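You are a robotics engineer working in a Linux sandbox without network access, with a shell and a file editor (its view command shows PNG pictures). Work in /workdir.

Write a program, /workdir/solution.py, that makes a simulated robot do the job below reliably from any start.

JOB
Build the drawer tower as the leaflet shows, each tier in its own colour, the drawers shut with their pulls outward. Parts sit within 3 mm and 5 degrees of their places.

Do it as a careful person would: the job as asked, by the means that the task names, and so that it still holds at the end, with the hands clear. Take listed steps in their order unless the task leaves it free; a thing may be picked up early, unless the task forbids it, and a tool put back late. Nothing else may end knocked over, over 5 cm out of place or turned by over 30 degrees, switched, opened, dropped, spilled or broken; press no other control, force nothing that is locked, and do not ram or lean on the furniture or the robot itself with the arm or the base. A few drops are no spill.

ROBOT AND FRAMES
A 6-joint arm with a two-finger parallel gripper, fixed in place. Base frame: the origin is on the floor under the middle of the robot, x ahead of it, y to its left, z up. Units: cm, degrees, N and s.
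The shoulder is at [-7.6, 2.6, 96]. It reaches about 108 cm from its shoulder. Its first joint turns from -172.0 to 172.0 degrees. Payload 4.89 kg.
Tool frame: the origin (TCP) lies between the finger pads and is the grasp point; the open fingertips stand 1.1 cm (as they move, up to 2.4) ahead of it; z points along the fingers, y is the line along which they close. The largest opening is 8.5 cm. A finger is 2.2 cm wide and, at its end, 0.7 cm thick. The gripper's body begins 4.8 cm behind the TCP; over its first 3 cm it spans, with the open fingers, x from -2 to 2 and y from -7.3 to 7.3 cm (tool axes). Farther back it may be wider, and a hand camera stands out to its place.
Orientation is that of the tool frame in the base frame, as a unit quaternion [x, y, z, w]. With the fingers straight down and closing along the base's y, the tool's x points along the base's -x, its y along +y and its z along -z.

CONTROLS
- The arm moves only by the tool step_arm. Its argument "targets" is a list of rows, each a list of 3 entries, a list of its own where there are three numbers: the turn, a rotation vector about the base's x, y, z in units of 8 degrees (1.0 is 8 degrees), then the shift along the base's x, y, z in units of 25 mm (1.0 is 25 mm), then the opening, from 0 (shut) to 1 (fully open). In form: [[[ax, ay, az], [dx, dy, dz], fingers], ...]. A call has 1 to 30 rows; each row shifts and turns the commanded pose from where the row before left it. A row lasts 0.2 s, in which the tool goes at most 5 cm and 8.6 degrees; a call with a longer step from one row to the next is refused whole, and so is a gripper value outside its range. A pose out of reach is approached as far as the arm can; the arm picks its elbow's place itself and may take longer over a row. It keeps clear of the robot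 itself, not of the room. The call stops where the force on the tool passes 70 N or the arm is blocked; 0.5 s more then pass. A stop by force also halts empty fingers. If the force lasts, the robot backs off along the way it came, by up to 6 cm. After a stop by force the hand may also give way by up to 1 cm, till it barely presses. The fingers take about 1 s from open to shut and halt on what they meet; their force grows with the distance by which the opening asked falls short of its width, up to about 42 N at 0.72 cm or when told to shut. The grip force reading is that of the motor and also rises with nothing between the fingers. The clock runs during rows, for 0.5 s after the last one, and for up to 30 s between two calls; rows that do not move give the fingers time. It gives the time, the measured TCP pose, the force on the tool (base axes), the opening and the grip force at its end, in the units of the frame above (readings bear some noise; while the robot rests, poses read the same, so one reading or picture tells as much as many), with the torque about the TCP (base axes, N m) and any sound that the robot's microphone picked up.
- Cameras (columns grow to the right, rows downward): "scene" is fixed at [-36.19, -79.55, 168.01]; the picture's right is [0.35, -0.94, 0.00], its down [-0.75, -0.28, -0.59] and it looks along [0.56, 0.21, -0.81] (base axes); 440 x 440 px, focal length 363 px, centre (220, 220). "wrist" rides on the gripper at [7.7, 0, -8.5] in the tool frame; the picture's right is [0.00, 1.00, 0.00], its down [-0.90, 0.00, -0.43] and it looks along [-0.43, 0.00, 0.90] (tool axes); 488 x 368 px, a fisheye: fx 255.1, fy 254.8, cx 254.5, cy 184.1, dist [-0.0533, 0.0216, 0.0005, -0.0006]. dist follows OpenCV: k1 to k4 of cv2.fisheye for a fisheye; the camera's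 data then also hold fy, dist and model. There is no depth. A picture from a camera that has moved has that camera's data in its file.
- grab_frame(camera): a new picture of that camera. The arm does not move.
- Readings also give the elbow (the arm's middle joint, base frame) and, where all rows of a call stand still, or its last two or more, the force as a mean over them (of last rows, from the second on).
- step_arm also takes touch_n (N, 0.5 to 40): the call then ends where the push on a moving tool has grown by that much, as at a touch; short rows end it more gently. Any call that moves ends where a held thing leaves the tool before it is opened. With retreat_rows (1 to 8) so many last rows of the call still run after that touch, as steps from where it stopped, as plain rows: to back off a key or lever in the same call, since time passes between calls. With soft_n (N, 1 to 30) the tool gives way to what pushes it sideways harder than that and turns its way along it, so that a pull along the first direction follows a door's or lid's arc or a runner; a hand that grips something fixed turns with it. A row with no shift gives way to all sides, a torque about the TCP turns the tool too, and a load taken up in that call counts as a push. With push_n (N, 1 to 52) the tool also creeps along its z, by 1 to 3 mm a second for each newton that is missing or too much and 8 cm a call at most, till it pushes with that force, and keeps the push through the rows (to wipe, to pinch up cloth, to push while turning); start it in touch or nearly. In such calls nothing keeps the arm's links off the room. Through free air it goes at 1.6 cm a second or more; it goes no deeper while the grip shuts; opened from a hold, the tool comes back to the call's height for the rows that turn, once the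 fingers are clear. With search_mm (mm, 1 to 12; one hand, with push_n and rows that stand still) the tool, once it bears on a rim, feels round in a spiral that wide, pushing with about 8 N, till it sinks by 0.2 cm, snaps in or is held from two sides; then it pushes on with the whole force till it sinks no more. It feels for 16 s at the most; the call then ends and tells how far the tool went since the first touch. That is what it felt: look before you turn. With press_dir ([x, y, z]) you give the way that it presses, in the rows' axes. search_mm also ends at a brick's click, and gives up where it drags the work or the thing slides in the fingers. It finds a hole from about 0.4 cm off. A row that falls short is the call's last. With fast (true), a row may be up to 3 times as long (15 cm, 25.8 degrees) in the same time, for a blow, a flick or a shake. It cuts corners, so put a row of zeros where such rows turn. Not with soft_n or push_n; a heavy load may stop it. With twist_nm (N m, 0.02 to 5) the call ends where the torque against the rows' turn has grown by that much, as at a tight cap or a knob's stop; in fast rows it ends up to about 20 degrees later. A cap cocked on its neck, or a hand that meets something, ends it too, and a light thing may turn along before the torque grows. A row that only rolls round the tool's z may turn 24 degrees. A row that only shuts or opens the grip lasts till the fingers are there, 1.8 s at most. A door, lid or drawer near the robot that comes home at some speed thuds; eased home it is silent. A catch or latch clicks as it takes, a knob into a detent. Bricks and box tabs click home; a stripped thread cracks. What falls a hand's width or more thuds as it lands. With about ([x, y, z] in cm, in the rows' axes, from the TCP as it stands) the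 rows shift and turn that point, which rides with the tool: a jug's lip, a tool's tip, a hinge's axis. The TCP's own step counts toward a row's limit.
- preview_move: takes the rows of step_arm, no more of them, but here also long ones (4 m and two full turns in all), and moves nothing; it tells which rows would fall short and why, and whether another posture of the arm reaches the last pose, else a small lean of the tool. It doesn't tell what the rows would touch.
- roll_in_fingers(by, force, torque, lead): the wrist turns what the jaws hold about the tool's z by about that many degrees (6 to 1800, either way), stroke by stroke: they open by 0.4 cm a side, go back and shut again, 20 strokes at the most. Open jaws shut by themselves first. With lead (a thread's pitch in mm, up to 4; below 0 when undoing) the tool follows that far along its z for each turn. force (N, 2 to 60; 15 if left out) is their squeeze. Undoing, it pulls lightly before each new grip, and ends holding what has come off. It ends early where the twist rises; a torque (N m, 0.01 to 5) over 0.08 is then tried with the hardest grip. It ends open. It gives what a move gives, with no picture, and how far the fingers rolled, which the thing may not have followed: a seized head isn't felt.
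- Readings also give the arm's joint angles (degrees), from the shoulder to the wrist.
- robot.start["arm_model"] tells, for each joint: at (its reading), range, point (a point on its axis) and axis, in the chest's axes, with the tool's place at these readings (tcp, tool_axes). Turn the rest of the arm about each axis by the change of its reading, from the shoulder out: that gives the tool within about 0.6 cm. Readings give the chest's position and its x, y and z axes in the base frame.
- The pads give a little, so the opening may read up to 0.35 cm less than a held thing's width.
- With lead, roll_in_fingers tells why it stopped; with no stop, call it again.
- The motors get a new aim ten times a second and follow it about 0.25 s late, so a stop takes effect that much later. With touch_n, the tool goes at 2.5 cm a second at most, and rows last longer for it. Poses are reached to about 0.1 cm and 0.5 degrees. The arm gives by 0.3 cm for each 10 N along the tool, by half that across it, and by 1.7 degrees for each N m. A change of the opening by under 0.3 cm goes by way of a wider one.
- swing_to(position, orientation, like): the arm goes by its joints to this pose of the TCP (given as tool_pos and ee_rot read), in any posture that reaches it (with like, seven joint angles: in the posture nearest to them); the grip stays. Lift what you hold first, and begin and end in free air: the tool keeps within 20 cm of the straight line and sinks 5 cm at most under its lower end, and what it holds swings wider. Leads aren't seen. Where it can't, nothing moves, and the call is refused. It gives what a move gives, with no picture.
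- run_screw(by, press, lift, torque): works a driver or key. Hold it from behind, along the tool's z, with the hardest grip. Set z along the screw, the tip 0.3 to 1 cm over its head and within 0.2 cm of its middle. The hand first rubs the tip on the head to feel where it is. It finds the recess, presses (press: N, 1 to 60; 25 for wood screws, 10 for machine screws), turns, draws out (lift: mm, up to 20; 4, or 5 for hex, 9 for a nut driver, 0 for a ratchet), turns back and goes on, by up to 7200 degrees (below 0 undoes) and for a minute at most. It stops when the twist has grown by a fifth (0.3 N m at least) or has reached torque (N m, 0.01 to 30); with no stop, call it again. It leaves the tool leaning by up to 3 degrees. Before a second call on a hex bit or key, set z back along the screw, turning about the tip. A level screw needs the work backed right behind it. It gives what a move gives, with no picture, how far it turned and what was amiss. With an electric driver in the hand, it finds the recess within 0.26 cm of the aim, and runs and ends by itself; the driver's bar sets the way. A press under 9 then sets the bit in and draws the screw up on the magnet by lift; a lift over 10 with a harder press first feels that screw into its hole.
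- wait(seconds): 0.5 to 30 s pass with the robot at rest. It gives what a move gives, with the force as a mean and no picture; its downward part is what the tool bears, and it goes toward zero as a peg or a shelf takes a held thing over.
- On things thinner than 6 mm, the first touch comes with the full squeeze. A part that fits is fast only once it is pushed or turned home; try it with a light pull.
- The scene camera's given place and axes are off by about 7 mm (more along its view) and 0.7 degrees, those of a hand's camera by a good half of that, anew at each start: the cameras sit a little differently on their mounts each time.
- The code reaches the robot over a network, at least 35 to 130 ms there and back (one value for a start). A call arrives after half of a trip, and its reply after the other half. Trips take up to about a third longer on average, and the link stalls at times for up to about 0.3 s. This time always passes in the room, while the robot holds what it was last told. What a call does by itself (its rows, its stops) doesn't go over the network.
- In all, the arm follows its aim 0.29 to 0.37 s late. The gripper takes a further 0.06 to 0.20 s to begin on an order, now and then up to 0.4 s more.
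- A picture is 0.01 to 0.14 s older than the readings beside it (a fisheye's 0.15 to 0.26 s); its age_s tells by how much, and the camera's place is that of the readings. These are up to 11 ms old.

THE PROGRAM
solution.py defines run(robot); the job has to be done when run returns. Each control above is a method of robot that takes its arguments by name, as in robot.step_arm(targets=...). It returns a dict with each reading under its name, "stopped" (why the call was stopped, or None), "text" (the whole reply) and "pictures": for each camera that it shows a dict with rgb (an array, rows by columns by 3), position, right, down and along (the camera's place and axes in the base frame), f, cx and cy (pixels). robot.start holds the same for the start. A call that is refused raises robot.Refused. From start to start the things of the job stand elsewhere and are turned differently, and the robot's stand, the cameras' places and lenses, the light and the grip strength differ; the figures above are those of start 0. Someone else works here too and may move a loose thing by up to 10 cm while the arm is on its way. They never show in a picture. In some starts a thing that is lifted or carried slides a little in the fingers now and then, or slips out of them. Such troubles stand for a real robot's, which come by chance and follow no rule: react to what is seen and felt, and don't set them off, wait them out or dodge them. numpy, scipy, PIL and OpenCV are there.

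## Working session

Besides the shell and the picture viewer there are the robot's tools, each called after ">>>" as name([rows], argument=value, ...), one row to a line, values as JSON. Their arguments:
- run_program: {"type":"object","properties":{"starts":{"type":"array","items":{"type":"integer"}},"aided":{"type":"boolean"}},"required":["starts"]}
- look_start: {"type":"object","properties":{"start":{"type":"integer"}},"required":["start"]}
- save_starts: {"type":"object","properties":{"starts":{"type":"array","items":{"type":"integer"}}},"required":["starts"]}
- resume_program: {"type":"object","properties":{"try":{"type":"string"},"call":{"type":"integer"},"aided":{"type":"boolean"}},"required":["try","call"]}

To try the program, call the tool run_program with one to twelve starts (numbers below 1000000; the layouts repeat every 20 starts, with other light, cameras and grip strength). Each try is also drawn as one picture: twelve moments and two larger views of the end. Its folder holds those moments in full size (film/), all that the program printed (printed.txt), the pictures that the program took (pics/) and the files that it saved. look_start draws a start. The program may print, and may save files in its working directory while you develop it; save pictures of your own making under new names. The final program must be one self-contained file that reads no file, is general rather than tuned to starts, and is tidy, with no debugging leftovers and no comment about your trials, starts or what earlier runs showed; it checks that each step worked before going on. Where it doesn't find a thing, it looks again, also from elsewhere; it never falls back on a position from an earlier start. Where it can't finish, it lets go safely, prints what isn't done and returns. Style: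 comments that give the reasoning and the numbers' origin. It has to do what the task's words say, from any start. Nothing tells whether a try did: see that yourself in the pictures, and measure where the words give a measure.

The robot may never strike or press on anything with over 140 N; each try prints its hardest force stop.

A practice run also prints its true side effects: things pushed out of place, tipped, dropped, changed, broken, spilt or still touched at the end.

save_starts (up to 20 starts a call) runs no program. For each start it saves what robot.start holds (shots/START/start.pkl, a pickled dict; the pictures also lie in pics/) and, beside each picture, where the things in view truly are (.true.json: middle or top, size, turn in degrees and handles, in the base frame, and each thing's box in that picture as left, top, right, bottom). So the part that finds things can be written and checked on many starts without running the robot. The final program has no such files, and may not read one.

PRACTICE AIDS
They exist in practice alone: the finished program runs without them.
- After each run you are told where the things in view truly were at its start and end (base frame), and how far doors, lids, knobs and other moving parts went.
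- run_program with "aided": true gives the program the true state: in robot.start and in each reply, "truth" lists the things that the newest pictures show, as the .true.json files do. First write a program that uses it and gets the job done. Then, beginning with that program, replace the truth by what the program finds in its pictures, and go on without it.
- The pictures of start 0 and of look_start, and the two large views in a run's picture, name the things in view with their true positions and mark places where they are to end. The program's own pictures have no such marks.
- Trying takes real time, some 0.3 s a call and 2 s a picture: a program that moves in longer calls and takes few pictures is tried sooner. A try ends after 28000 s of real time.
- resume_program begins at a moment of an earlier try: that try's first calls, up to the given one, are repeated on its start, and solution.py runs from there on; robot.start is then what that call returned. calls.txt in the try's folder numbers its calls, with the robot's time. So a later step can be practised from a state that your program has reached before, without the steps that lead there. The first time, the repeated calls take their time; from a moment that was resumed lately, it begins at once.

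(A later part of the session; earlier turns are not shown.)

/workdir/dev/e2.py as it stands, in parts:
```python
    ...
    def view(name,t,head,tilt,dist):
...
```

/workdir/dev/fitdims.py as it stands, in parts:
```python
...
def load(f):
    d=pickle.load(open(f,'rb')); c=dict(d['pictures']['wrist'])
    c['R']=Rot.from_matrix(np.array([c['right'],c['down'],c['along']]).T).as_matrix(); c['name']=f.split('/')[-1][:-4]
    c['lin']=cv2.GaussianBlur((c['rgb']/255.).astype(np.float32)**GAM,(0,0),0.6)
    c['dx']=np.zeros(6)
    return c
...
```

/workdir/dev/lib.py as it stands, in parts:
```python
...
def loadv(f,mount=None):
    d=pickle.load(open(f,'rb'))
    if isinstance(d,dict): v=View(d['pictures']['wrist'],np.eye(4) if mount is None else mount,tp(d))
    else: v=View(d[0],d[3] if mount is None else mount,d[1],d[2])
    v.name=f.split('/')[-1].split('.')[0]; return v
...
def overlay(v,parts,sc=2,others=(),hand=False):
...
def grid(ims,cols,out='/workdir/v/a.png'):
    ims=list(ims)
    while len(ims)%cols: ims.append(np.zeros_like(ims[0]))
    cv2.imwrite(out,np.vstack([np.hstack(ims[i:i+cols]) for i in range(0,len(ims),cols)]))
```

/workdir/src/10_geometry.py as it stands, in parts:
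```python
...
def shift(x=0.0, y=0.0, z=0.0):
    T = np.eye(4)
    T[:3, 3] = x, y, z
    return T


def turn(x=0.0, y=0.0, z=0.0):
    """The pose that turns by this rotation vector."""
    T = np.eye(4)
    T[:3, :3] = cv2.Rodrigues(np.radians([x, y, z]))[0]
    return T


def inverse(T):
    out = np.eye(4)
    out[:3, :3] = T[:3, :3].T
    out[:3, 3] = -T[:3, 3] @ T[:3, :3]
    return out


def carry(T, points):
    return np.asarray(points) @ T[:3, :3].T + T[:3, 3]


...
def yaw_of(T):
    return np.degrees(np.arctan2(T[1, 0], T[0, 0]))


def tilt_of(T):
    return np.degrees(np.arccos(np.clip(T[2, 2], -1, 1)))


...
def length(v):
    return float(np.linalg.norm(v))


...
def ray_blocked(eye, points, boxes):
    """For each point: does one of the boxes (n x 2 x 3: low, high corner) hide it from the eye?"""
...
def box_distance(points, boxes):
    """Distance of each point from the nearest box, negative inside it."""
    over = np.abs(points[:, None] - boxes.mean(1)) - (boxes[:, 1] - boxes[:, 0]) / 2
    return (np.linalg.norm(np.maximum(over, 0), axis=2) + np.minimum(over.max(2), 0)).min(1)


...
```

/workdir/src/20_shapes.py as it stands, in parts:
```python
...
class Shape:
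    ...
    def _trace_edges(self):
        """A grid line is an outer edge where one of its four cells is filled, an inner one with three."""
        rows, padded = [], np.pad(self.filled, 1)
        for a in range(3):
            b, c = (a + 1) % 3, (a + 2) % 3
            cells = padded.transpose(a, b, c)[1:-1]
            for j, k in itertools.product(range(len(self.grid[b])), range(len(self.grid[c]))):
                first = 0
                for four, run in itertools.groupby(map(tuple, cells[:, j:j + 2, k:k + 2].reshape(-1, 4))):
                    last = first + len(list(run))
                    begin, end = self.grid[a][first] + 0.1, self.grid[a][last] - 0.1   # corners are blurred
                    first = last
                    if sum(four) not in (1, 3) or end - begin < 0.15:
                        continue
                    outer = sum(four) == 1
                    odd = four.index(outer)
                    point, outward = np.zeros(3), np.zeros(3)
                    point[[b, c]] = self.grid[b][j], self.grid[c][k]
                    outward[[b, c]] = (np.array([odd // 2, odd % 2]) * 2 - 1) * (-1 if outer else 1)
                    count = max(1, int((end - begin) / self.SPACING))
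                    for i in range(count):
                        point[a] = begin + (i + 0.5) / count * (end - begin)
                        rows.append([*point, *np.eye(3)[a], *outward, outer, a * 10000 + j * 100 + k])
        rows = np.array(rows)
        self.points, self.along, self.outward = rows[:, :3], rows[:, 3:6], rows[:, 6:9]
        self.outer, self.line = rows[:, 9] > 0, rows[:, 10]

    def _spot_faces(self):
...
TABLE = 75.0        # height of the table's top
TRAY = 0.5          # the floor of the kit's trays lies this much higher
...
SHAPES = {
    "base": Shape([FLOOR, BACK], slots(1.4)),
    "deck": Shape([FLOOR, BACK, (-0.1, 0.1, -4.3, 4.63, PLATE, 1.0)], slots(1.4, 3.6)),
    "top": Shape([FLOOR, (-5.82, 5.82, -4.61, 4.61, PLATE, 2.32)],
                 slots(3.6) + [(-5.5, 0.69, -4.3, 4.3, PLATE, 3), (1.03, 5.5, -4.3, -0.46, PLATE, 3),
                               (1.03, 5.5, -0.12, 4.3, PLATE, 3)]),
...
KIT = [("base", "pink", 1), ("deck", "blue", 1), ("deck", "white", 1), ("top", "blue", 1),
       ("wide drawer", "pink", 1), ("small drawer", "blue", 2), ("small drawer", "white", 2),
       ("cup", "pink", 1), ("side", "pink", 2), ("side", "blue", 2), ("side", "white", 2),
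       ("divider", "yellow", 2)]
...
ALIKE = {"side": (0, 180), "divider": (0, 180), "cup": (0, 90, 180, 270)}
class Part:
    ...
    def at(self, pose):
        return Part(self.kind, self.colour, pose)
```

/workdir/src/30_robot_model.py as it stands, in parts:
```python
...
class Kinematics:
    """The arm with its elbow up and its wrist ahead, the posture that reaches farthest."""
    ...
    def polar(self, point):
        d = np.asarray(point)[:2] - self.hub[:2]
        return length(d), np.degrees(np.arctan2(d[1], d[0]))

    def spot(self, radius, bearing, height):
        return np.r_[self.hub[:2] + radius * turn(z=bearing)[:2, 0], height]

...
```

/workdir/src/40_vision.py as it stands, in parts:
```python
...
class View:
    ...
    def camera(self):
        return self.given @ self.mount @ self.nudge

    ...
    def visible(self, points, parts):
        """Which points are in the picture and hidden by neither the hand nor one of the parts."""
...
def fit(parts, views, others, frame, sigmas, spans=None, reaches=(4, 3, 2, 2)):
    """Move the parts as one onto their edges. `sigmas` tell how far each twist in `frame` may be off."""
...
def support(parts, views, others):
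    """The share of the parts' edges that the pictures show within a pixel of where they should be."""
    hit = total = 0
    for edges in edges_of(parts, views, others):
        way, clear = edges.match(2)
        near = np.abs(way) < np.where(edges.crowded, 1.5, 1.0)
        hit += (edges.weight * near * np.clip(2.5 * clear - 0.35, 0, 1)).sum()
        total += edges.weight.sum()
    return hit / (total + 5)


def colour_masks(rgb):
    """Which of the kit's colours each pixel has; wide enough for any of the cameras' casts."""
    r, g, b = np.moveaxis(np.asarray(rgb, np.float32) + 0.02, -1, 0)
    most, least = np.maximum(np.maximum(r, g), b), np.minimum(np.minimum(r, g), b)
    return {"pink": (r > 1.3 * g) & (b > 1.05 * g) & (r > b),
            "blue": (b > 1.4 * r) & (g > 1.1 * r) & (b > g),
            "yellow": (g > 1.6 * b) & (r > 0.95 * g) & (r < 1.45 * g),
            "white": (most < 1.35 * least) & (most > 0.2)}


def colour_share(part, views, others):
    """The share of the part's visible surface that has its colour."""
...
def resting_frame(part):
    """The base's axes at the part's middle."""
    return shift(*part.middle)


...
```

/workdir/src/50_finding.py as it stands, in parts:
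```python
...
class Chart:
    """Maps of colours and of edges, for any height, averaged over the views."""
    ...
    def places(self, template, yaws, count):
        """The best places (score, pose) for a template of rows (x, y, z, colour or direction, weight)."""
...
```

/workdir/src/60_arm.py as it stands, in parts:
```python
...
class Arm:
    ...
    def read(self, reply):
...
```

>>> run_program(starts=[0,1,2,3,4,5,6,7,8,9])

```text
start 0: the program ran to its end; ended at 41 s after 25 calls; force stops 0; side effects: none; picture: runs/009_start0/film.png
truly, at the start (base frame, cm): tower base middle [34.6, -65.7, 77.8], turned -137.0 degrees; side panel middle [18.9, -98.1, 78.6], turned 135.0 degrees; side panel middle [16.3, -95.5, 78.6], turned 135.0 degrees; wide drawer middle [51.7, -53.7, 77.6], turned -50.0 degrees; divider middle [3.7, -82.9, 77.3], turned 135.0 degrees; divider middle [1.6, -80.8, 77.3], turned 135.0 degrees; deck middle [50.6, -32.1, 78.2], turned -50.0 degrees; side panel middle [13.8, -93.0, 78.6], turned 135.0 degrees; side panel middle [11.2, -90.4, 78.6], turned 135.0 degrees; small drawer middle [31.0, -100.3, 77.1], turned -110.0 degrees; small drawer middle [25.8, -86.0, 77.6], turned 142.0 degrees; deck middle [61.8, -45.2, 78.2], turned -50.0 degrees; side panel middle [8.7, -87.9, 78.6], turned 135.0 degrees; side panel middle [6.1, -85.3, 78.6], turned 135.0 degrees; small drawer middle [25.3, -54.1, 77.1], turned -97.0 degrees; small drawer middle [10.7, -70.1, 77.6], turned 162.0 degrees
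truly, at the end (base frame, cm): tower base middle [34.6, -65.7, 77.8], turned -137.0 degrees; side panel middle [18.9, -98.1, 78.6], turned 135.0 degrees; side panel middle [16.3, -95.5, 78.6], turned 135.0 degrees; wide drawer middle [51.7, -53.7, 77.6], turned -50.0 degrees; divider middle [3.7, -82.9, 77.3], turned 135.0 degrees; divider middle [1.6, -80.8, 77.3], turned 135.0 degrees; deck middle [50.6, -32.1, 78.2], turned -50.0 degrees; side panel middle [13.8, -93.0, 78.6], turned 135.0 degrees; side panel middle [11.2, -90.4, 78.6], turned 135.0 degrees; small drawer middle [31.0, -100.3, 77.1], turned -110.0 degrees; small drawer middle [25.8, -86.0, 77.6], turned 142.0 degrees; deck middle [61.8, -45.2, 78.2], turned -50.0 degrees; side panel middle [8.7, -87.9, 78.6], turned 135.0 degrees; side panel middle [6.1, -85.3, 78.6], turned 135.0 degrees; small drawer middle [25.3, -54.1, 77.1], turned -97.0 degrees; small drawer middle [10.7, -70.1, 77.6], turned 162.0 degrees
refused [ 79.1  -70.33  80.6   10.33  90.    79.2 ] it found no way there; nothing moved
refused [ 79.1  -50.17  80.6   30.47  90.    79.2 ] it found no way there; nothing moved
refused [ 79.1 -30.   80.6  50.6  90.   79.2] it found no way there; nothing moved
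refused [ 40.3  -30.    80.6   50.6   90.    55.51] it found no way there; nothing moved
[  1.51 -30.    80.6   50.6   90.    31.83] [  1.5 -30.1  80.6  50.6  89.9  31.8] [ 24.64  13.91 133.55] None
[-37.29 -30.    80.6   50.6   90.     8.14] [-37.6 -30.1  80.7  50.5  89.7   7.8] [ 29.3   -0.84 133.45] None
[-76.09 -30.    80.6   50.6   90.   -15.55] [-76.3 -30.   80.6  50.4  89.9 -15.9] [ 23.57 -15.3  133.44] None
[-76.09 -15.09  91.51  76.42  90.   -15.55] [-76.1 -14.8  91.2  76.   90.  -15.8] [ 27.9  -32.74 122.  ] None
[-76.09  -0.18 102.42 102.23  90.   -15.55] [-76.1   0.  102.1 101.8  90.  -15.8] [ 30.58 -43.59 105.98] None

start 1: the program ran to its end; ended at 30 s after 16 calls; force stops 0; side effects: none; picture: runs/009_start1/film.png
truly, at the start (base frame, cm): tower base middle [40.0, -70.0, 77.8], turned -88.0 degrees; side panel middle [20.0, -96.5, 78.6], turned 138.0 degrees; side panel middle [17.3, -94.1, 78.6], turned 138.0 degrees; wide drawer middle [55.2, -49.5, 77.6], turned 37.0 degrees; divider middle [4.2, -82.1, 77.3], turned 138.0 degrees; divider middle [1.9, -80.1, 77.3], turned 138.0 degrees; deck middle [54.9, -29.6, 78.2], turned -48.0 degrees; side panel middle [14.7, -91.6, 78.6], turned 138.0 degrees; side panel middle [12.0, -89.2, 78.6], turned 138.0 degrees; small drawer middle [22.4, -81.6, 77.6], turned -149.0 degrees; small drawer middle [23.6, -58.8, 77.1], turned 51.0 degrees; deck middle [66.3, -42.5, 78.2], turned -48.0 degrees; side panel middle [9.3, -86.8, 78.6], turned 138.0 degrees; side panel middle [6.7, -84.4, 78.6], turned 138.0 degrees; small drawer middle [32.3, -49.9, 77.1], turned 119.0 degrees; small drawer middle [8.0, -68.5, 77.6], turned 138.0 degrees
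truly, at the end (base frame, cm): tower base middle [40.0, -70.0, 77.8], turned -88.0 degrees; side panel middle [20.0, -96.5, 78.6], turned 138.0 degrees; side panel middle [17.3, -94.1, 78.6], turned 138.0 degrees; wide drawer middle [55.2, -49.5, 77.6], turned 37.0 degrees; divider middle [4.2, -82.1, 77.3], turned 138.0 degrees; divider middle [1.9, -80.1, 77.3], turned 138.0 degrees; deck middle [54.9, -29.6, 78.2], turned -48.0 degrees; side panel middle [14.7, -91.6, 78.6], turned 138.0 degrees; side panel middle [12.0, -89.2, 78.6], turned 138.0 degrees; small drawer middle [22.4, -81.6, 77.6], turned -149.0 degrees; small drawer middle [23.6, -58.8, 77.1], turned 51.0 degrees; deck middle [66.3, -42.5, 78.2], turned -48.0 degrees; side panel middle [9.3, -86.8, 78.6], turned 138.0 degrees; side panel middle [6.7, -84.4, 78.6], turned 138.0 degrees; small drawer middle [32.3, -49.9, 77.1], turned 119.0 degrees; small drawer middle [8.0, -68.5, 77.6], turned 138.0 degrees

start 2: the program ran to its end; ended at 30 s after 16 calls; force stops 0; side effects: none; picture: runs/009_start2/film.png
truly, at the start (base frame, cm): tower base middle [56.4, -68.7, 77.8], turned 1.0 degrees; side panel middle [36.6, -94.5, 78.6], turned 135.0 degrees; side panel middle [34.0, -92.0, 78.6], turned 135.0 degrees; wide drawer middle [67.7, -53.0, 77.6], turned -47.0 degrees; divider middle [21.4, -79.4, 77.3], turned 135.0 degrees; divider middle [19.3, -77.3, 77.3], turned 135.0 degrees; deck middle [65.7, -31.4, 78.2], turned -47.0 degrees; side panel middle [31.5, -89.4, 78.6], turned 135.0 degrees; side panel middle [28.9, -86.9, 78.6], turned 135.0 degrees; small drawer middle [44.2, -84.3, 77.6], turned 135.0 degrees; small drawer middle [38.1, -78.2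, 77.6], turned 135.0 degrees; deck middle [77.4, -44.1, 78.2], turned -47.0 degrees; side panel middle [26.4, -84.4, 78.6], turned 135.0 degrees; side panel middle [23.8, -81.8, 78.6], turned 135.0 degrees; small drawer middle [27.4, -68.4, 77.6], turned -67.0 degrees; small drawer middle [42.5, -55.3, 77.1], turned -7.0 degrees
truly, at the end (base frame, cm): tower base middle [56.4, -68.7, 77.8], turned 1.0 degrees; side panel middle [34.0, -92.0, 78.6], turned 135.0 degrees; wide drawer middle [67.7, -53.0, 77.6], turned -47.0 degrees; divider middle [21.4, -79.4, 77.3], turned 135.0 degrees; divider middle [19.3, -77.3, 77.3], turned 135.0 degrees; deck middle [65.7, -31.4, 78.2], turned -47.0 degrees; side panel middle [31.5, -89.4, 78.6], turned 135.0 degrees; side panel middle [28.9, -86.9, 78.6], turned 135.0 degrees; small drawer middle [44.2, -84.3, 77.6], turned 135.0 degrees; small drawer middle [38.1, -78.2, 77.6], turned 135.0 degrees; deck middle [77.4, -44.1, 78.2], turned -47.0 degrees; side panel middle [26.4, -84.4, 78.6], turned 135.0 degrees; side panel middle [23.8, -81.8, 78.6], turned 135.0 degrees; small drawer middle [27.4, -68.4, 77.6], turned -67.0 degrees; small drawer middle [42.5, -55.3, 77.1], turned -7.0 degrees; tower lid middle [56.2, -40.2, 76.7], turned -47.0 degrees

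start 3: the program ran to its end; ended at 30 s after 16 calls; force stops 0; side effects: none; picture: runs/009_start3/film.png
truly, at the start (base frame, cm): tower base middle [54.1, -67.6, 77.8], turned 111.0 degrees; side panel middle [35.1, -96.1, 78.6], turned 129.0 degrees; side panel middle [32.8, -93.3, 78.6], turned 129.0 degrees; wide drawer middle [67.2, -51.2, 77.6], turned -46.0 degrees; divider middle [21.6, -79.5, 77.3], turned 129.0 degrees; divider middle [19.7, -77.1, 77.3], turned 129.0 degrees; deck middle [64.6, -29.7, 78.2], turned -46.0 degrees; side panel middle [30.6, -90.5, 78.6], turned 129.0 degrees; side panel middle [28.3, -87.7, 78.6], turned 129.0 degrees; small drawer middle [36.4, -51.8, 77.1], turned -76.0 degrees; small drawer middle [41.2, -81.4, 77.6], turned -136.0 degrees; deck middle [76.6, -42.1, 78.2], turned -46.0 degrees; side panel middle [26.0, -84.9, 78.6], turned 129.0 degrees; side panel middle [23.7, -82.1, 78.6], turned 129.0 degrees; small drawer middle [32.9, -73.3, 77.6], turned 129.0 degrees; small drawer middle [27.4, -66.6, 77.6], turned 129.0 degrees
truly, at the end (base frame, cm): tower base middle [54.1, -67.6, 77.8], turned 111.0 degrees; wide drawer middle [67.2, -51.2, 77.6], turned -46.0 degrees; divider middle [21.6, -79.5, 77.3], turned 129.0 degrees; divider middle [19.7, -77.1, 77.3], turned 129.0 degrees; deck middle [64.6, -29.7, 78.2], turned -46.0 degrees; small drawer middle [36.4, -51.8, 77.1], turned -76.0 degrees; deck middle [76.6, -42.1, 78.2], turned -46.0 degrees; side panel middle [26.0, -84.9, 78.6], turned 129.0 degrees; side panel middle [23.7, -82.1, 78.6], turned 129.0 degrees; small drawer middle [32.9, -73.3, 77.6], turned 129.0 degrees; small drawer middle [27.4,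 -66.6, 77.6], turned 129.0 degrees; tower lid middle [55.3, -38.8, 76.7], turned -46.0 degrees; pen cup middle [16.8, -73.6, 78.6], turned 129.0 degrees; deck tray middle [65.8, -40.6, 75.6], turned -46.0 degrees

start 4: the program ran to its end; ended at 33 s after 16 calls; force stops 0; side effects: none; picture: runs/009_start4/film.png
truly, at the start (base frame, cm): tower base middle [44.1, -29.0, 77.8], turned 174.0 degrees; side panel middle [71.6, -60.9, 78.6], turned -178.0 degrees; side panel middle [68.0, -61.1, 78.6], turned -178.0 degrees; wide drawer middle [65.4, -3.8, 77.6], turned -3.0 degrees; divider middle [50.2, -61.6, 77.3], turned -178.0 degrees; divider middle [47.2, -61.7, 77.3], turned -178.0 degrees; deck middle [49.0, 10.4, 78.2], turned -3.0 degrees; side panel middle [64.4, -61.2, 78.6], turned -178.0 degrees; side panel middle [60.8, -61.3, 78.6], turned -178.0 degrees; small drawer middle [57.7, -17.6, 77.1], turned -89.0 degrees; small drawer middle [71.5, -25.8, 77.1], turned 2.0 degrees; deck middle [66.2, 9.4, 78.2], turned -3.0 degrees; side panel middle [57.2, -61.4, 78.6], turned -178.0 degrees; side panel middle [53.6, -61.5, 78.6], turned -178.0 degrees; small drawer middle [52.1, -48.9, 77.6], turned -178.0 degrees; small drawer middle [43.5, -49.2, 77.6], turned -178.0 degrees
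truly, at the end (base frame, cm): tower base middle [44.1, -29.0, 77.8], turned 174.0 degrees; side panel middle [71.6, -60.9, 78.6], turned -178.0 degrees; side panel middle [68.0, -61.1, 78.6], turned -178.0 degrees; wide drawer middle [65.4, -3.8, 77.6], turned -3.0 degrees; deck middle [49.0, 10.4, 78.2], turned -3.0 degrees; side panel middle [64.4, -61.2, 78.6], turned -178.0 degrees; small drawer middle [57.7, -17.6, 77.1], turned -89.0 degrees; small drawer middle [71.5, -25.8, 77.1], turned 2.0 degrees; deck middle [66.2, 9.4, 78.2], turned -3.0 degrees; tower lid middle [48.3, -2.6, 76.7], turned -3.0 degrees; deck tray middle [57.2, 3.2, 75.6], turned -3.0 degrees; drawer tower leaflet middle [92.6, -13.6, 88.3], turned -102.0 degrees

start 5: the program ran to its end; ended at 29 s after 16 calls; force stops 0; side effects: none; picture: runs/009_start5/film.png
truly, at the start (base frame, cm): tower base middle [35.3, -54.1, 77.8], turned -31.0 degrees; side panel middle [22.7, -91.8, 78.6], turned 128.0 degrees; side panel middle [20.4, -89.0, 78.6], turned 128.0 degrees; wide drawer middle [61.2, -47.2, 77.6], turned -45.0 degrees; divider middle [9.4, -75.0, 77.3], turned 128.0 degrees; divider middle [7.5, -72.7, 77.3], turned 128.0 degrees; deck middle [58.4, -25.8, 78.2], turned -45.0 degrees; side panel middle [18.2, -86.1, 78.6], turned 128.0 degrees; side panel middle [16.0, -83.3, 78.6], turned 128.0 degrees; small drawer middle [33.6, -80.4, 77.6], turned 41.0 degrees; small drawer middle [53.6, -63.5, 77.1], turned 43.0 degrees; deck middle [70.5, -38.0, 78.2], turned -45.0 degrees; side panel middle [13.7, -80.5, 78.6], turned 128.0 degrees; side panel middle [11.5, -77.7, 78.6], turned 128.0 degrees; small drawer middle [20.7, -69.0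, 77.6], turned 128.0 degrees; small drawer middle [15.4, -62.2, 77.6], turned 128.0 degrees
truly, at the end (base frame, cm): tower base middle [35.3, -54.1, 77.8], turned -31.0 degrees; side panel middle [22.7, -91.8, 78.6], turned 128.0 degrees; side panel middle [20.4, -89.0, 78.6], turned 128.0 degrees; wide drawer middle [61.2, -47.2, 77.6], turned -45.0 degrees; divider middle [9.4, -75.0, 77.3], turned 128.0 degrees; divider middle [7.5, -72.7, 77.3], turned 128.0 degrees; deck middle [58.4, -25.8, 78.2], turned -45.0 degrees; side panel middle [18.2, -86.1, 78.6], turned 128.0 degrees; side panel middle [16.0, -83.3, 78.6], turned 128.0 degrees; small drawer middle [33.6, -80.4, 77.6], turned 41.0 degrees; small drawer middle [53.6, -63.5, 77.1], turned 43.0 degrees; deck middle [70.5, -38.0, 78.2], turned -45.0 degrees; side panel middle [13.7, -80.5, 78.6], turned 128.0 degrees; side panel middle [11.5, -77.7, 78.6], turned 128.0 degrees; small drawer middle [20.7, -69.0, 77.6], turned 128.0 degrees; small drawer middle [15.4, -62.2, 77.6], turned 128.0 degrees

start 6: the program ran to its end; ended at 30 s after 16 calls; force stops 0; side effects: none; picture: runs/009_start6/film.png
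truly, at the start (base frame, cm): tower base middle [36.5, -56.7, 77.8], turned -63.0 degrees; side panel middle [22.4, -87.5, 78.6], turned 135.0 degrees; side panel middle [19.9, -84.9, 78.6], turned 135.0 degrees; wide drawer middle [52.8, -45.7, 77.6], turned -47.0 degrees; divider middle [7.3, -72.3, 77.3], turned 135.0 degrees; divider middle [5.2, -70.2, 77.3], turned 135.0 degrees; deck middle [50.7, -24.2, 78.2], turned -47.0 degrees; side panel middle [17.3, -82.4, 78.6], turned 135.0 degrees; side panel middle [14.8, -79.8, 78.6], turned 135.0 degrees; small drawer middle [30.0, -77.2, 77.6], turned 135.0 degrees; small drawer middle [23.9, -71.1, 77.6], turned 135.0 degrees; deck middle [62.4, -36.8, 78.2], turned -47.0 degrees; side panel middle [12.2, -77.3, 78.6], turned 135.0 degrees; side panel middle [9.7, -74.7, 78.6], turned 135.0 degrees; small drawer middle [12.2, -61.5, 77.6], turned -111.0 degrees; small drawer middle [24.1, -46.1, 77.1], turned -158.0 degrees
truly, at the end (base frame, cm): tower base middle [36.5, -56.7, 77.8], turned -63.0 degrees; side panel middle [22.4, -87.5, 78.6], turned 135.0 degrees; side panel middle [19.9, -84.9, 78.6], turned 135.0 degrees; wide drawer middle [52.8, -45.7, 77.6], turned -47.0 degrees; divider middle [7.3, -72.3, 77.3], turned 135.0 degrees; divider middle [5.2, -70.2, 77.3], turned 135.0 degrees; deck middle [50.7, -24.2, 78.2], turned -47.0 degrees; side panel middle [17.3, -82.4, 78.6], turned 135.0 degrees; side panel middle [14.8, -79.8, 78.6], turned 135.0 degrees; small drawer middle [30.0, -77.2, 77.6], turned 135.0 degrees; small drawer middle [23.9, -71.1, 77.6], turned 135.0 degrees; deck middle [62.4, -36.8, 78.2], turned -47.0 degrees; side panel middle [12.2, -77.3, 78.6], turned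 135.0 degrees; side panel middle [9.7, -74.7, 78.6], turned 135.0 degrees; small drawer middle [12.2, -61.5, 77.6], turned -111.0 degrees; small drawer middle [24.1, -46.1, 77.1], turned -158.0 degrees

start 7: the program ran to its end; ended at 29 s after 16 calls; force stops 0; side effects: none; picture: runs/009_start7/film.png
truly, at the start (base frame, cm): tower base middle [43.2, -51.1, 77.8], turned 132.0 degrees; side panel middle [25.9, -89.2, 78.6], turned 136.0 degrees; side panel middle [23.3, -86.7, 78.6], turned 136.0 degrees; wide drawer middle [64.1, -43.8, 77.6], turned -37.0 degrees; divider middle [10.5, -74.4, 77.3], turned 136.0 degrees; divider middle [8.3, -72.3, 77.3], turned 136.0 degrees; deck middle [58.2, -23.0, 78.2], turned -37.0 degrees; side panel middle [20.7, -84.2, 78.6], turned 136.0 degrees; side panel middle [18.1, -81.7, 78.6], turned 136.0 degrees; small drawer middle [50.4, -67.6, 77.1], turned 91.0 degrees; small drawer middle [31.7, -77.1, 77.6], turned 131.0 degrees; deck middle [72.0, -33.2, 78.2], turned -37.0 degrees; side panel middle [15.5, -79.3, 78.6], turned 136.0 degrees; side panel middle [12.9, -76.8, 78.6], turned 136.0 degrees; small drawer middle [20.9, -66.9, 77.6], turned 136.0 degrees; small drawer middle [14.7, -60.9, 77.6], turned 136.0 degrees
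truly, at the end (base frame, cm): tower base middle [43.2, -51.1, 77.8], turned 132.0 degrees; side panel middle [25.9, -89.2, 78.6], turned 136.0 degrees; side panel middle [23.3, -86.7, 78.6], turned 136.0 degrees; wide drawer middle [64.1, -43.8, 77.6], turned -37.0 degrees; divider middle [10.5, -74.4, 77.3], turned 136.0 degrees; divider middle [8.3, -72.3, 77.3], turned 136.0 degrees; deck middle [58.2, -23.0, 78.2], turned -37.0 degrees; side panel middle [20.7, -84.2, 78.6], turned 136.0 degrees; side panel middle [18.1, -81.7, 78.6], turned 136.0 degrees; small drawer middle [50.4, -67.6, 77.1], turned 91.0 degrees; small drawer middle [31.7, -77.1, 77.6], turned 131.0 degrees; deck middle [72.0, -33.2, 78.2], turned -37.0 degrees; side panel middle [15.5, -79.3, 78.6], turned 136.0 degrees; side panel middle [12.9, -76.8, 78.6], turned 136.0 degrees; small drawer middle [20.9, -66.9, 77.6], turned 136.0 degrees; small drawer middle [14.7, -60.9, 77.6], turned 136.0 degrees

start 8: the program ran to its end; ended at 31 s after 16 calls; force stops 0; side effects: none; picture: runs/009_start8/film.png
truly, at the start (base frame, cm): tower base middle [35.8, -55.9, 77.8], turned 152.0 degrees; side panel middle [20.6, -86.6, 78.6], turned 135.0 degrees; side panel middle [18.1, -84.1, 78.6], turned 135.0 degrees; wide drawer middle [54.6, -45.0, 77.6], turned -51.0 degrees; divider middle [5.4, -71.6, 77.3], turned 135.0 degrees; divider middle [3.3, -69.4, 77.3], turned 135.0 degrees; deck middle [54.1, -23.3, 78.2], turned -51.0 degrees; side panel middle [15.5, -81.5, 78.6], turned 135.0 degrees; side panel middle [12.9, -79.0, 78.6], turned 135.0 degrees; small drawer middle [23.3, -68.5, 77.6], turned 140.0 degrees; small drawer middle [36.6,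 -87.0, 77.1], turned 134.0 degrees; deck middle [64.8, -36.8, 78.2], turned -51.0 degrees; side panel middle [10.4, -76.5, 78.6], turned 135.0 degrees; side panel middle [7.8, -73.9, 78.6], turned 135.0 degrees; small drawer middle [15.9, -64.2, 77.6], turned 135.0 degrees; small drawer middle [9.8, -58.1, 77.6], turned 135.0 degrees
truly, at the end (base frame, cm): tower base middle [35.8, -55.9, 77.8], turned 152.0 degrees; side panel middle [20.6, -86.6, 78.6], turned 135.0 degrees; side panel middle [18.1, -84.1, 78.6], turned 135.0 degrees; wide drawer middle [54.6, -45.0, 77.6], turned -51.0 degrees; divider middle [5.4, -71.6, 77.3], turned 135.0 degrees; divider middle [3.3, -69.4, 77.3], turned 135.0 degrees; deck middle [54.1, -23.3, 78.2], turned -51.0 degrees; side panel middle [15.5, -81.5, 78.6], turned 135.0 degrees; side panel middle [12.9, -79.0, 78.6], turned 135.0 degrees; small drawer middle [23.3, -68.5, 77.6], turned 140.0 degrees; small drawer middle [36.6, -87.0, 77.1], turned 134.0 degrees; deck middle [64.8, -36.8, 78.2], turned -51.0 degrees; side panel middle [10.4, -76.5, 78.6], turned 135.0 degrees; side panel middle [7.8, -73.9, 78.6], turned 135.0 degrees; small drawer middle [15.9, -64.2, 77.6], turned 135.0 degrees; small drawer middle [9.8, -58.1, 77.6], turned 135.0 degrees

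start 9: the program ran to its end; ended at 30 s after 16 calls; force stops 0; side effects: none; picture: runs/009_start9/film.png
truly, at the start (base frame, cm): tower base middle [42.5, -61.9, 77.8], turned -90.0 degrees; side panel middle [26.0, -91.0, 78.6], turned 135.0 degrees; side panel middle [23.4, -88.5, 78.6], turned 135.0 degrees; wide drawer middle [30.5, -50.3, 77.1], turned -134.0 degrees; divider middle [10.8, -75.9, 77.3], turned 135.0 degrees; divider middle [8.7, -73.8, 77.3], turned 135.0 degrees; deck middle [53.9, -27.1, 78.2], turned -47.0 degrees; side panel middle [20.9, -85.9, 78.6], turned 135.0 degrees; side panel middle [18.3, -83.4, 78.6], turned 135.0 degrees; small drawer middle [44.4, -95.7, 77.1], turned 27.0 degrees; small drawer middle [27.5, -74.6, 77.6], turned 135.0 degrees; deck middle [57.0, -45.9, 78.2], turned -132.0 degrees; side panel middle [15.8, -80.8, 78.6], turned 135.0 degrees; side panel middle [13.2, -78.3, 78.6], turned 135.0 degrees; small drawer middle [21.4, -68.6, 77.6], turned 135.0 degrees; small drawer middle [15.3, -62.5, 77.6], turned 135.0 degrees
truly, at the end (base frame, cm): tower base middle [42.5, -61.9, 77.8], turned -90.0 degrees; side panel middle [26.0, -91.0, 78.6], turned 135.0 degrees; side panel middle [23.4, -88.5, 78.6], turned 135.0 degrees; wide drawer middle [30.5, -50.3, 77.1], turned -134.0 degrees; divider middle [10.8, -75.9, 77.3], turned 135.0 degrees; divider middle [8.7, -73.8, 77.3], turned 135.0 degrees; deck middle [53.9, -27.1, 78.2], turned -47.0 degrees; side panel middle [20.9, -85.9, 78.6], turned 135.0 degrees; side panel middle [18.3, -83.4, 78.6], turned 135.0 degrees; small drawer middle [44.4, -95.7, 77.1], turned 27.0 degrees; small drawer middle [27.5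, -74.6, 77.6], turned 135.0 degrees; deck middle [57.0, -45.9, 78.2], turned -132.0 degrees; side panel middle [15.8, -80.8, 78.6], turned 135.0 degrees; side panel middle [13.2, -78.3, 78.6], turned 135.0 degrees; small drawer middle [21.4, -68.6, 77.6], turned 135.0 degrees; small drawer middle [15.3, -62.5, 77.6], turned 135.0 degrees
```

```bash
cd /workdir && cat >> src/50_finding.py <<'E'


def resting(kind, attitude):
    """The pose of a part in this attitude, with its middle over the origin, between table and tray."""
    shape = SHAPES[kind]
    middle, lowest = carry(attitude, shape.middle), carry(attitude, shape.corners)[:, 2].min()
    return shift(-middle[0], -middle[1], TABLE + TRAY / 2 - lowest) @ attitude


def template_of(part):
    """The level edges and the coloured spots that the part shows from above."""
    shape, rows = part.shape, []
    eye = carry(inverse(part.pose), part.middle + [0, 0, 200])
    points, along = carry(part.pose, shape.points), shape.along @ part.pose[:3, :3].T
    keep = (shape.outer & (np.abs(along[:, 2]) < 0.1) & (shape.outward @ part.pose[2, :3] > 0)
            & ~ray_blocked(eye, shape.points + 0.02 * shape.outward, shape.boxes))
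    for point, way in zip(points[keep], along[keep]):
        if all(length(point - row[:3]) > 0.9 for row in rows):
            rows.append((*point, np.degrees(np.arctan2(way[1], way[0]))))
    spots = carry(part.pose, shape.spots[~ray_blocked(eye, shape.spots, shape.boxes)])
    spots = spots[spots[:, 2] > TABLE + 0.45]
    spots = spots[::len(spots) // 24 + 1]
    return ([(*row, 0.6 / len(rows)) for row in rows] + [(*spot, part.colour, 0.4 / len(spots)) for spot in spots])


def overlap(a, b):
    """How deep two parts would reach into each other's outlines."""
    return -min((box_distance(carry(inverse(q.pose) @ p.pose, p.shape.balls[:, :3]),
                              np.array([[q.shape.low, q.shape.high]])) - p.shape.balls[:, 3]).min()
                for p, q in ((a, b), (b, a)))


def nearest_views(part, views, count):
    """The views that show most of the part, and largest."""
    def worth(view):
        return view.visible(carry(part.pose, part.shape.balls[::3, :3]), []).mean() / length(part.middle - view.camera[:3, 3])
    return sorted(views, key=worth)[-count:]


def judge(part, views, others):
    """How well the pictures bear out the part in its place: above 0.5 for true ones."""
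    return support([part], views, others) * min(1, colour_share(part, views, others) / 0.7)


def find_parts(kind, colour, count, chart, others, attitudes=(np.eye(4),)):
    """Up to `count` parts of this sort that are not among the `others`, best first."""
    guesses, turns = [], 360 // len(ALIKE.get(kind, [0]))
    for attitude in attitudes:
        model = Part(kind, colour, resting(kind, attitude))
        yaws = range(0, 360 if tilt_of(attitude) else turns, 5)
        guesses += [(score, model.at(pose @ model.pose)) for score, pose in chart.places(template_of(model), yaws, 40)]
    guesses = [(score, part) for score, part in sorted(guesses, key=lambda guess: -guess[0])
               if all(overlap(part, other) < 0.6 for other in others)]
    for first, part in guesses[:3 + 3 * count]:
        views = nearest_views(part, chart.views, 4)
        fit([part], views, others, resting_frame(part), (1, 1, 0.3, 1e-3, 1e-3, 6), (0.6, 0.6, 0.3, 0, 0, 4), (3, 2, 2))
        part.score, part.first = judge(part, views, others), first
    found = []
    DEBUG.append([p for _, p in guesses[:3 + 3 * count]])
    for part in sorted((part for _, part in guesses[:3 + 3 * count]), key=lambda part: -part.score):
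        if part.score > 0.3 and len(found) < count and all(overlap(part, other) < 0.3 for other in found):
            found.append(part)
    return found
DEBUG = []
E
cat > dev/t6.py <<'E'
exec(open('/workdir/dev/lib.py').read())
NAMES={'base':'tower base','side':'side panel'}
for s in map(int,sys.argv[1:]):
    d=sorted(glob.glob(f'runs/0[01][09]_start{s}'))[-1]
    st,lp=pickle.load(open(d+'/start.pk','rb')); K=Kinematics(st); leaf=Part('leaflet','white',lp)
    mount=np.eye(4); views=[loadv(f,mount) for f in sorted(glob.glob(d+'/v*.pk'))]
    th=json.load(open(f'shots/{s}/pics/000_scene.true.json'))['things']
    t=time.time()
    cs=np.array([K.spot(r,K.polar(lp[:3,3])[1]+b,0)[:2] for r in(35,112) for b in range(-55,50,5)])
    ch=Chart(views,cs.min(0),cs.max(0),0.35); parts=[leaf]
    for kind,col,n in KIT:
        t1=time.time(); f=find_parts(kind,col,n,ch,parts); parts+=f
        out=[]
        for p in DEBUG[-1]:
            c=[(length(np.array(x['centre'])-p.middle),x) for x in th if x['name']==NAMES.get(kind,kind)]
            e=''
            if c:
                dd,x=min(c,key=lambda a:a[0]); m=360/len(ALIKE.get(kind,[0])); dy=(yaw_of(p.pose)-x['yaw']+m/2)%m-m/2
                e='(%.1f,%.0f)'%(dd,dy)
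            out.append(('*' if p in f else '')+'%.2f/%.2f%s'%(p.first,p.score,e))
        print(s,col,kind,' '.join(out[:6]),'%.1fs'%(time.time()-t1))
    print('total',time.time()-t,ch.xy.shape)
    pickle.dump([(p.kind,p.colour,p.pose) for p in parts],open(d+'/parts.pk','wb'))
    grid([overlay(v,parts[1:],1) for v in views],4,f'v/s{s}.png')
E
python dev/t6.py 0
```

```text
0 pink base *0.80/0.93(0.7,-0) 0.68/0.56(20.0,87) 0.67/0.49(0.5,-180) 0.66/0.62(22.4,-93) 0.66/0.53(22.5,87) 0.60/0.64(21.9,-2) 6.3s
0 blue deck *0.81/0.95(1.0,0) 0.72/0.68(12.6,180) 0.70/0.72(0.8,180) 0.66/0.61(13.9,1) 0.57/0.55(6.7,0) 0.56/0.39(3.8,91) 3.3s
0 white deck *0.82/0.93(0.8,0) 0.74/0.74(0.8,-180) 0.70/0.65(1.5,-180) 0.68/0.38(68.9,94) 0.68/0.41(35.8,94) 0.68/0.50(4.3,91) 1.8s
0 blue top *0.80/0.94 0.77/0.83 0.61/0.47 0.58/0.40 0.58/0.51 0.58/0.44 2.6s
0 pink wide drawer *0.82/0.92(0.8,0) 0.82/0.84(1.7,-180) 0.72/0.60(0.7,90) 0.71/0.59(1.8,-6) 0.70/0.53(1.6,-90) 0.65/0.50(1.3,-92) 3.3s
0 blue small drawer 0.82/0.86(2.0,180) *0.82/0.91(0.8,-1) 0.76/0.76(1.6,178) *0.73/0.79(0.5,-1) 0.64/0.51(18.6,167) 0.63/0.53(17.6,-28) 2.1s
0 white small drawer 0.84/0.87(1.8,-180) *0.84/0.88(0.8,0) 0.78/0.48(13.7,152) 0.78/0.90(1.6,-180) *0.78/0.91(0.7,-0) 0.76/0.52(13.0,-29) 2.1s
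0 pink cup *0.87/0.85 0.70/0.67 0.65/0.47 0.58/0.52 0.57/0.50 0.56/0.53 0.8s
0 pink side *0.74/0.76(0.9,-0) *0.59/0.72(0.6,0) 0.53/0.59(4.0,35) 0.52/0.50(5.2,50) 0.52/0.56(1.2,30) 0.50/0.58(2.4,36) 1.0s
0 blue side *0.80/0.83(0.9,-0) *0.77/0.90(0.9,-0) 0.75/0.40(73.3,85) 0.75/0.54(72.7,86) 0.63/0.52(0.9,-0) 0.60/0.54(1.6,6) 1.0s
0 white side 0.82/0.64(42.7,-1) 0.81/0.34(72.5,-69) 0.81/0.60(40.4,-2) *0.81/0.76(60.0,-4) 0.81/0.68(57.9,-5) 0.81/0.03(71.1,85) 1.1s
0 yellow divider *0.73/0.94(0.7,-1) *0.72/0.95(0.7,-1) 0.60/0.00(13.9,-0) 0.59/0.00(55.3,-4) 0.59/0.00(37.6,-5) 0.59/0.00(54.3,0) 0.9s
total 26.237565517425537 (447, 294, 2)
```

View /workdir/v/s0.png

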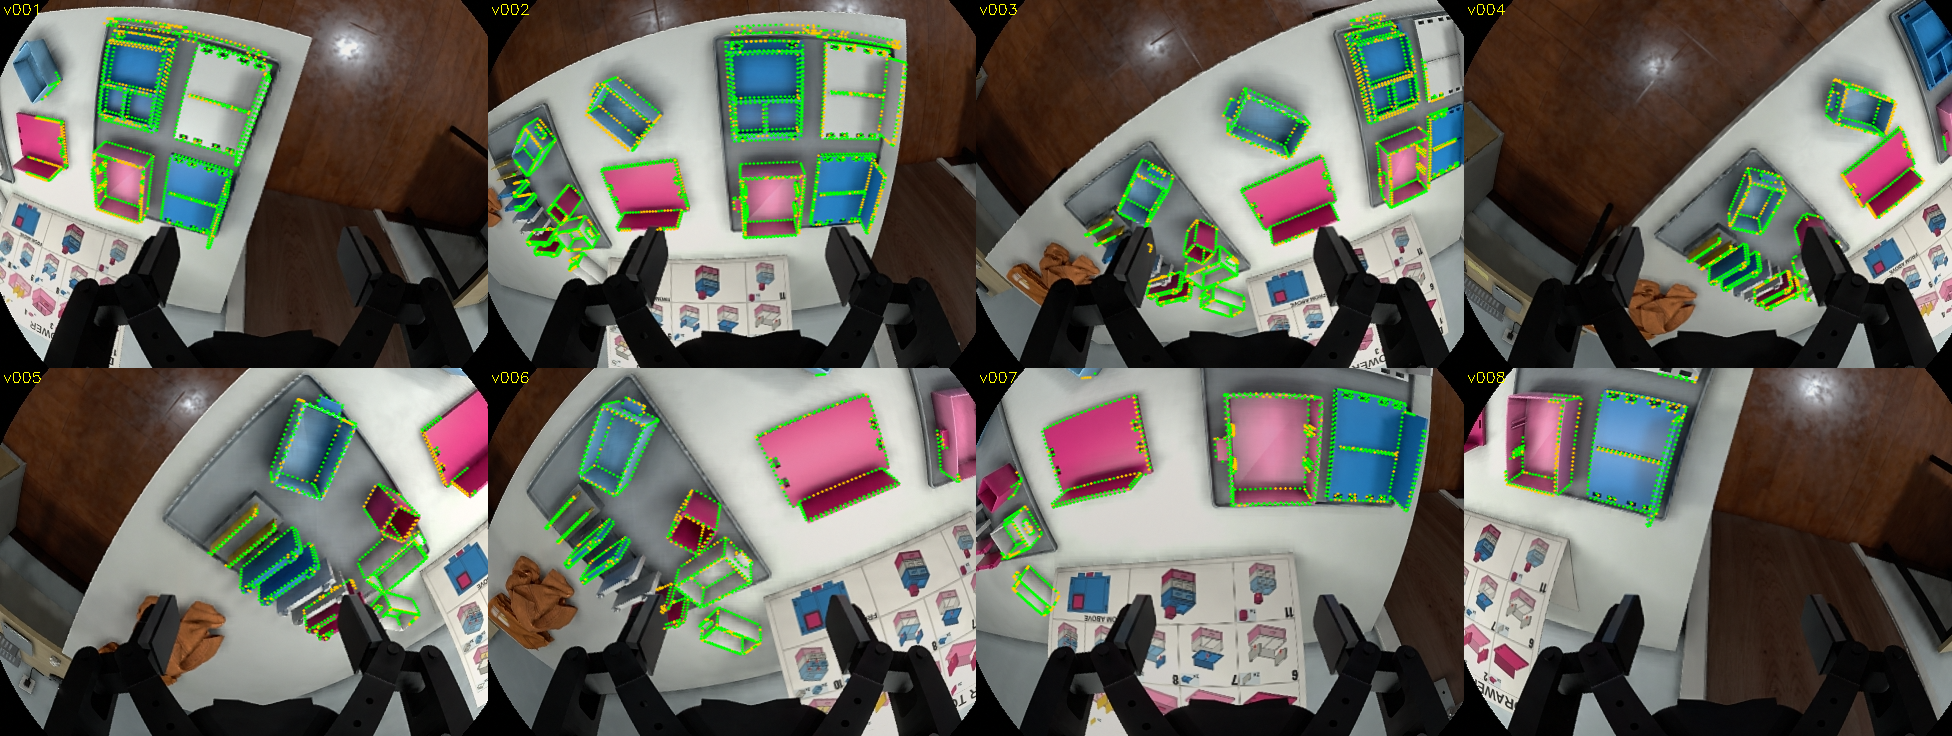

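```bash
cd /workdir && python - <<'E'
s=open('src/20_shapes.py').read()
s=s.replace('''        self.outer, self.line = rows[:, 9] > 0, rows[:, 10]
''','''        self.outer = rows[:, 9] > 0
        _, self.line, counts = np.unique(rows[:, 10], return_inverse=True, return_counts=True)
        self.rarity = counts[self.line] ** -0.7     # short edges tell parts apart; long ones are everywhere
''')
open('src/20_shapes.py','w').write(s)
s=open('src/40_vision.py').read()
s=s.replace('''        hit += (edges.weight * near * np.clip(2.5 * clear - 0.35, 0, 1)).sum()
        total += edges.weight.sum()
    return hit / (total + 5)''','''        weight = edges.weight * edges.gather(lambda p: p.shape.rarity)
        hit += (weight * near * np.clip(2.5 * clear - 0.35, 0, 1)).sum()
        total += weight.sum()
    return hit / (total + 0.5)''')
s=s.replace("_gather","gather")
s=s.replace('''            "white": (most < 1.35 * least) & (most > 0.2)}''','''            "white": (most < 1.35 * least) & (most > 0.2),
            "bright": (most < 1.35 * least) * np.clip((most - 0.45) / 0.15, 0, 1)}''')
open('src/40_vision.py','w').write(s)
s=open('src/50_finding.py').read()
s=s.replace('''    spots = spots[spots[:, 2] > TABLE + 0.45]
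    spots = spots[::len(spots) // 24 + 1]
    return ([(*row, 0.6 / len(rows)) for row in rows] + [(*spot, part.colour, 0.4 / len(spots)) for spot in spots])
''','''    colour = part.colour
    if colour == "white":       # in shade it is as grey as the trays, so only faces in full light count
        spots, colour = spots[box_distance(carry(inverse(part.pose), spots - [0, 0, 0.04]), shape.boxes) < 0], "bright"
    spots = spots[spots[:, 2] > TABLE + 0.45]
    spots = spots[::len(spots) // 24 + 1]
    # The few edges across a long part tell more than the many along it.
    counts = collections.Counter(round(row[3]) % 180 for row in rows)
    weights = np.array([counts[round(row[3]) % 180] ** -0.6 for row in rows])
    return ([(*row, 0.6 * weight / weights.sum()) for row, weight in zip(rows, weights)]
            + [(*spot, colour, 0.4 / len(spots)) for spot in spots])
''')
s=s.replace('''        part.score, part.first = judge(part, views, others), first
''','''        part.score, part.first = face_about(part, views, others), first
''')
s=s.replace('''def find_parts(''','''def face_about(part, views, others):
    """Only a pull or a low wall tells front from back, so try both ways. Returns the better one's score."""
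    score = judge(part, views, others)
    if part.kind not in ALIKE:
        twin = part.at(part.pose @ turn(z=180))
        if judge(twin, views, others) > score:
            part.pose = twin.pose
            return judge(part, views, others)
    return score


def find_parts(''')
open('src/50_finding.py','w').write(s)
E
sed -i 's/out\[:6\]/out[:5]/' dev/t6.py
python dev/t6.py 0 1 > /tmp/a.txt & python dev/t6.py 2 3 > /tmp/b.txt; wait; cat /tmp/a.txt /tmp/b.txt
```

```text
0 pink base *0.80/0.90(0.7,-0) 0.70/0.51(20.0,87) 0.70/0.80(0.6,1) 0.69/0.41(22.5,87) 0.69/0.53(22.4,-93) 6.8s
0 blue deck *0.82/0.93(1.0,0) 0.72/0.66(12.6,180) 0.71/0.75(0.8,180) 0.66/0.60(12.8,-0) 0.58/0.44(6.7,0) 3.4s
0 white deck *0.78/0.90(0.8,0) 0.69/0.72(0.8,-180) 0.65/0.34(35.5,-87) 0.65/0.53(1.9,-6) 0.64/0.35(35.5,98) 2.1s
0 blue top *0.81/0.93 0.78/0.82 0.60/0.45 0.59/0.53 0.58/0.61 3.0s
0 pink wide drawer *0.82/0.90(0.8,0) 0.82/0.80(0.8,0) 0.72/0.50(0.7,90) 0.70/0.54(1.8,-6) 0.70/0.49(0.6,90) 3.9s
0 blue small drawer 0.82/0.79(2.0,180) *0.82/0.89(0.8,-1) 0.76/0.77(0.5,-2) *0.73/0.81(0.5,-1) 0.63/0.51(18.6,167) 2.0s
0 white small drawer 0.71/0.89(0.8,-1) 0.69/0.86(1.8,-180) *0.69/0.89(1.6,180) *0.68/0.88(0.8,0) 0.66/0.23(64.8,141) 1.8s
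0 pink cup *0.88/0.86 0.70/0.68 0.63/0.48 0.57/0.55 0.56/0.53 0.8s
0 pink side *0.72/0.70(0.9,-0) *0.56/0.70(0.6,0) 0.51/0.54(1.2,30) 0.6s
0 blue side *0.76/0.78(0.9,-0) *0.73/0.87(0.9,-0) 0.70/0.37(73.3,85) 0.69/0.46(72.7,86) 0.60/0.48(0.9,-0) 1.0s
0 white side 0.75/0.28(74.5,-0) *0.73/0.66(59.6,-4) 0.73/0.00(44.8,70) 0.72/0.00(25.1,-5) 0.72/0.00(66.7,85) 1.0s
0 yellow divider *0.73/0.94(0.7,-1) *0.72/0.94(0.7,-1) 0.60/0.00(13.9,-0) 0.59/0.00(55.3,-4) 0.59/0.00(37.6,-5) 1.1s
total 27.261433601379395 (447, 294, 2)
1 pink base *0.80/0.81(0.8,-0) 0.67/0.68(0.6,-1) 0.66/0.48(27.0,-54) 0.64/0.48(26.8,-51) 0.62/0.38(27.5,-47) 6.3s
1 blue deck *0.80/0.91(1.0,-1) 0.73/0.63(12.4,180) 0.73/0.62(12.3,180) 0.72/0.65(1.2,175) 0.62/0.41(13.2,-1) 3.4s
1 white deck *0.79/0.83(0.9,-0) 0.71/0.76(1.0,179) 0.68/0.23(34.0,94) 0.66/0.33(35.4,96) 0.66/0.59(2.2,179) 2.1s
1 blue top *0.83/0.83 0.81/0.78 0.62/0.38 0.60/0.52 0.59/0.42 2.9s
1 pink wide drawer *0.82/0.81(0.9,0) 0.81/0.78(1.0,0) 0.64/0.49(1.6,-91) 0.64/0.43(1.1,91) 0.61/0.45(3.4,89) 3.5s
1 blue small drawer 0.87/0.78(1.5,179) *0.86/0.87(0.9,-0) *0.79/0.65(0.5,0) 0.78/0.60(0.4,2) 0.62/0.49(15.2,102) 2.2s
1 white small drawer *0.81/0.86(1.8,180) 0.80/0.86(0.9,-0) 0.73/0.66(0.4,-0) *0.72/0.69(0.6,-1) 0.70/0.00(51.2,169) 1.7s
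1 pink cup *0.89/0.85 0.65/0.51 0.60/0.58 0.58/0.52 0.53/0.48 0.9s
1 pink side *0.72/0.70(0.7,-0) 0.55/0.40(1.1,29) 0.54/0.63(1.3,28) 0.53/0.55(3.8,33) *0.53/0.74(0.8,-1) 1.1s
1 blue side *0.75/0.69(0.6,-2) *0.72/0.84(0.7,-0) 0.58/0.57(1.7,18) 0.7s
1 white side 0.74/0.05(70.1,-79) *0.72/0.46(15.5,73) 0.72/0.00(40.1,57) 0.72/0.11(68.6,-77) 0.72/0.21(80.8,87) 1.1s
1 yellow divider *0.72/0.94(0.6,-1) *0.71/0.94(0.7,-1) 0.60/0.00(14.4,-2) 0.60/0.00(18.0,-4) 0.60/0.00(20.5,-4) 1.0s
total 26.95028781890869 (449, 293, 2)
2 pink base *0.80/0.83(0.7,0) 0.63/0.46(17.9,-48) 0.63/0.65(1.1,2) 0.63/0.45(20.8,-133) 0.59/0.39(22.5,134) 6.6s
2 blue deck *0.81/0.82(0.6,0) 0.73/0.53(13.0,179) 0.73/0.56(12.6,-0) 0.72/0.54(1.4,-178) 0.63/0.41(14.1,-0) 2.9s
2 white deck *0.78/0.80(0.5,-1) 0.72/0.70(0.6,180) 0.64/0.54(2.8,179) 0.63/0.25(71.6,-89) 0.63/0.38(7.6,178) 2.4s
2 blue top *0.86/0.71 0.82/0.63 0.63/0.47 0.63/0.42 0.62/0.53 2.9s
2 pink wide drawer *0.78/0.74(0.5,-0) 0.76/0.74(1.5,179) 0.68/0.43(3.5,-89) 0.67/0.47(2.3,-88) 0.67/0.37(3.7,-5) 3.5s
2 blue small drawer 0.85/0.77(1.9,180) *0.83/0.90(0.6,0) *0.80/0.81(1.1,-0) 0.78/0.76(1.1,1) 0.69/0.53(14.3,176) 2.3s
2 white small drawer *0.76/0.81(0.6,-0) 0.76/0.79(0.6,0) 0.74/0.64(0.3,-1) *0.74/0.65(0.4,-1) 0.69/0.24(43.1,-128) 2.2s
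2 pink cup 0.88/0.74 *0.84/0.79 0.62/0.54 0.58/0.58 0.57/0.57 1.0s
2 pink side *0.69/0.69(0.3,-1) *0.57/0.68(0.5,-3) 0.6s
2 blue side *0.79/0.64(0.6,-1) *0.77/0.76(0.5,-1) 0.68/0.48(0.6,-1) 0.8s
2 white side *0.79/0.66(0.3,-3) 0.75/0.61(0.6,-1) *0.74/0.62(14.0,-0) 0.73/0.24(73.7,-1) 0.73/0.29(24.9,2) 1.4s
2 yellow divider *0.78/0.81(0.1,0) *0.73/0.79(0.6,-1) 0.60/0.00(38.7,-1) 0.60/0.00(69.5,0) 0.60/0.00(66.8,-0) 1.0s
total 27.58750557899475 (441, 296, 2)
3 pink base *0.80/0.74(1.5,-0) 0.73/0.66(0.9,179) 0.72/0.43(21.8,-153) 0.70/0.43(22.0,29) 0.68/0.48(19.1,-159) 6.9s
3 blue deck *0.82/0.80(1.0,0) 0.75/0.57(13.0,-179) 0.73/0.51(12.4,179) 0.72/0.70(1.0,1) 0.69/0.57(14.9,-0) 3.3s
3 white deck *0.84/0.84(0.8,-0) 0.75/0.66(0.9,-1) 0.66/0.53(2.7,180) 0.65/0.42(64.1,-9) 0.64/0.25(38.6,88) 1.8s
3 blue top *0.87/0.84 0.83/0.76 0.65/0.48 0.63/0.46 0.62/0.41 2.7s
3 pink wide drawer *0.87/0.84(1.0,-0) 0.87/0.80(1.0,1) 0.73/0.54(1.7,90) 0.71/0.49(4.4,-179) 0.71/0.52(1.8,90) 3.4s
3 blue small drawer *0.84/0.81(1.0,1) 0.83/0.76(0.8,1) 0.83/0.74(1.7,-180) *0.82/0.81(0.8,1) 0.70/0.51(2.0,-87) 2.3s
3 white small drawer *0.80/0.73(1.3,0) 0.79/0.81(0.3,-180) *0.79/0.81(1.3,-0) 0.78/0.67(1.4,-179) 0.70/0.23(43.8,124) 2.0s
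3 pink cup *0.85/0.76 0.60/0.59 0.59/0.57 0.57/0.53 0.54/0.43 0.9s
3 pink side *0.71/0.66(1.3,1) 0.52/0.51(2.1,23) *0.51/0.56(1.2,2) 0.50/0.06(9.2,-12) 0.8s
3 blue side *0.76/0.61(1.1,0) *0.75/0.72(1.0,-0) 0.6s
3 white side 0.74/0.28(80.1,-86) *0.73/0.56(16.7,-86) 0.73/0.00(42.6,86) 0.73/0.00(28.1,-89) *0.72/0.51(46.2,-85) 1.2s
3 yellow divider *0.71/0.89(0.9,2) *0.65/0.84(0.8,2) 0.60/0.00(34.7,6) 0.60/0.00(40.0,7) 0.60/0.00(36.5,7) 1.0s
total 26.98336362838745 (415, 307, 2)
```

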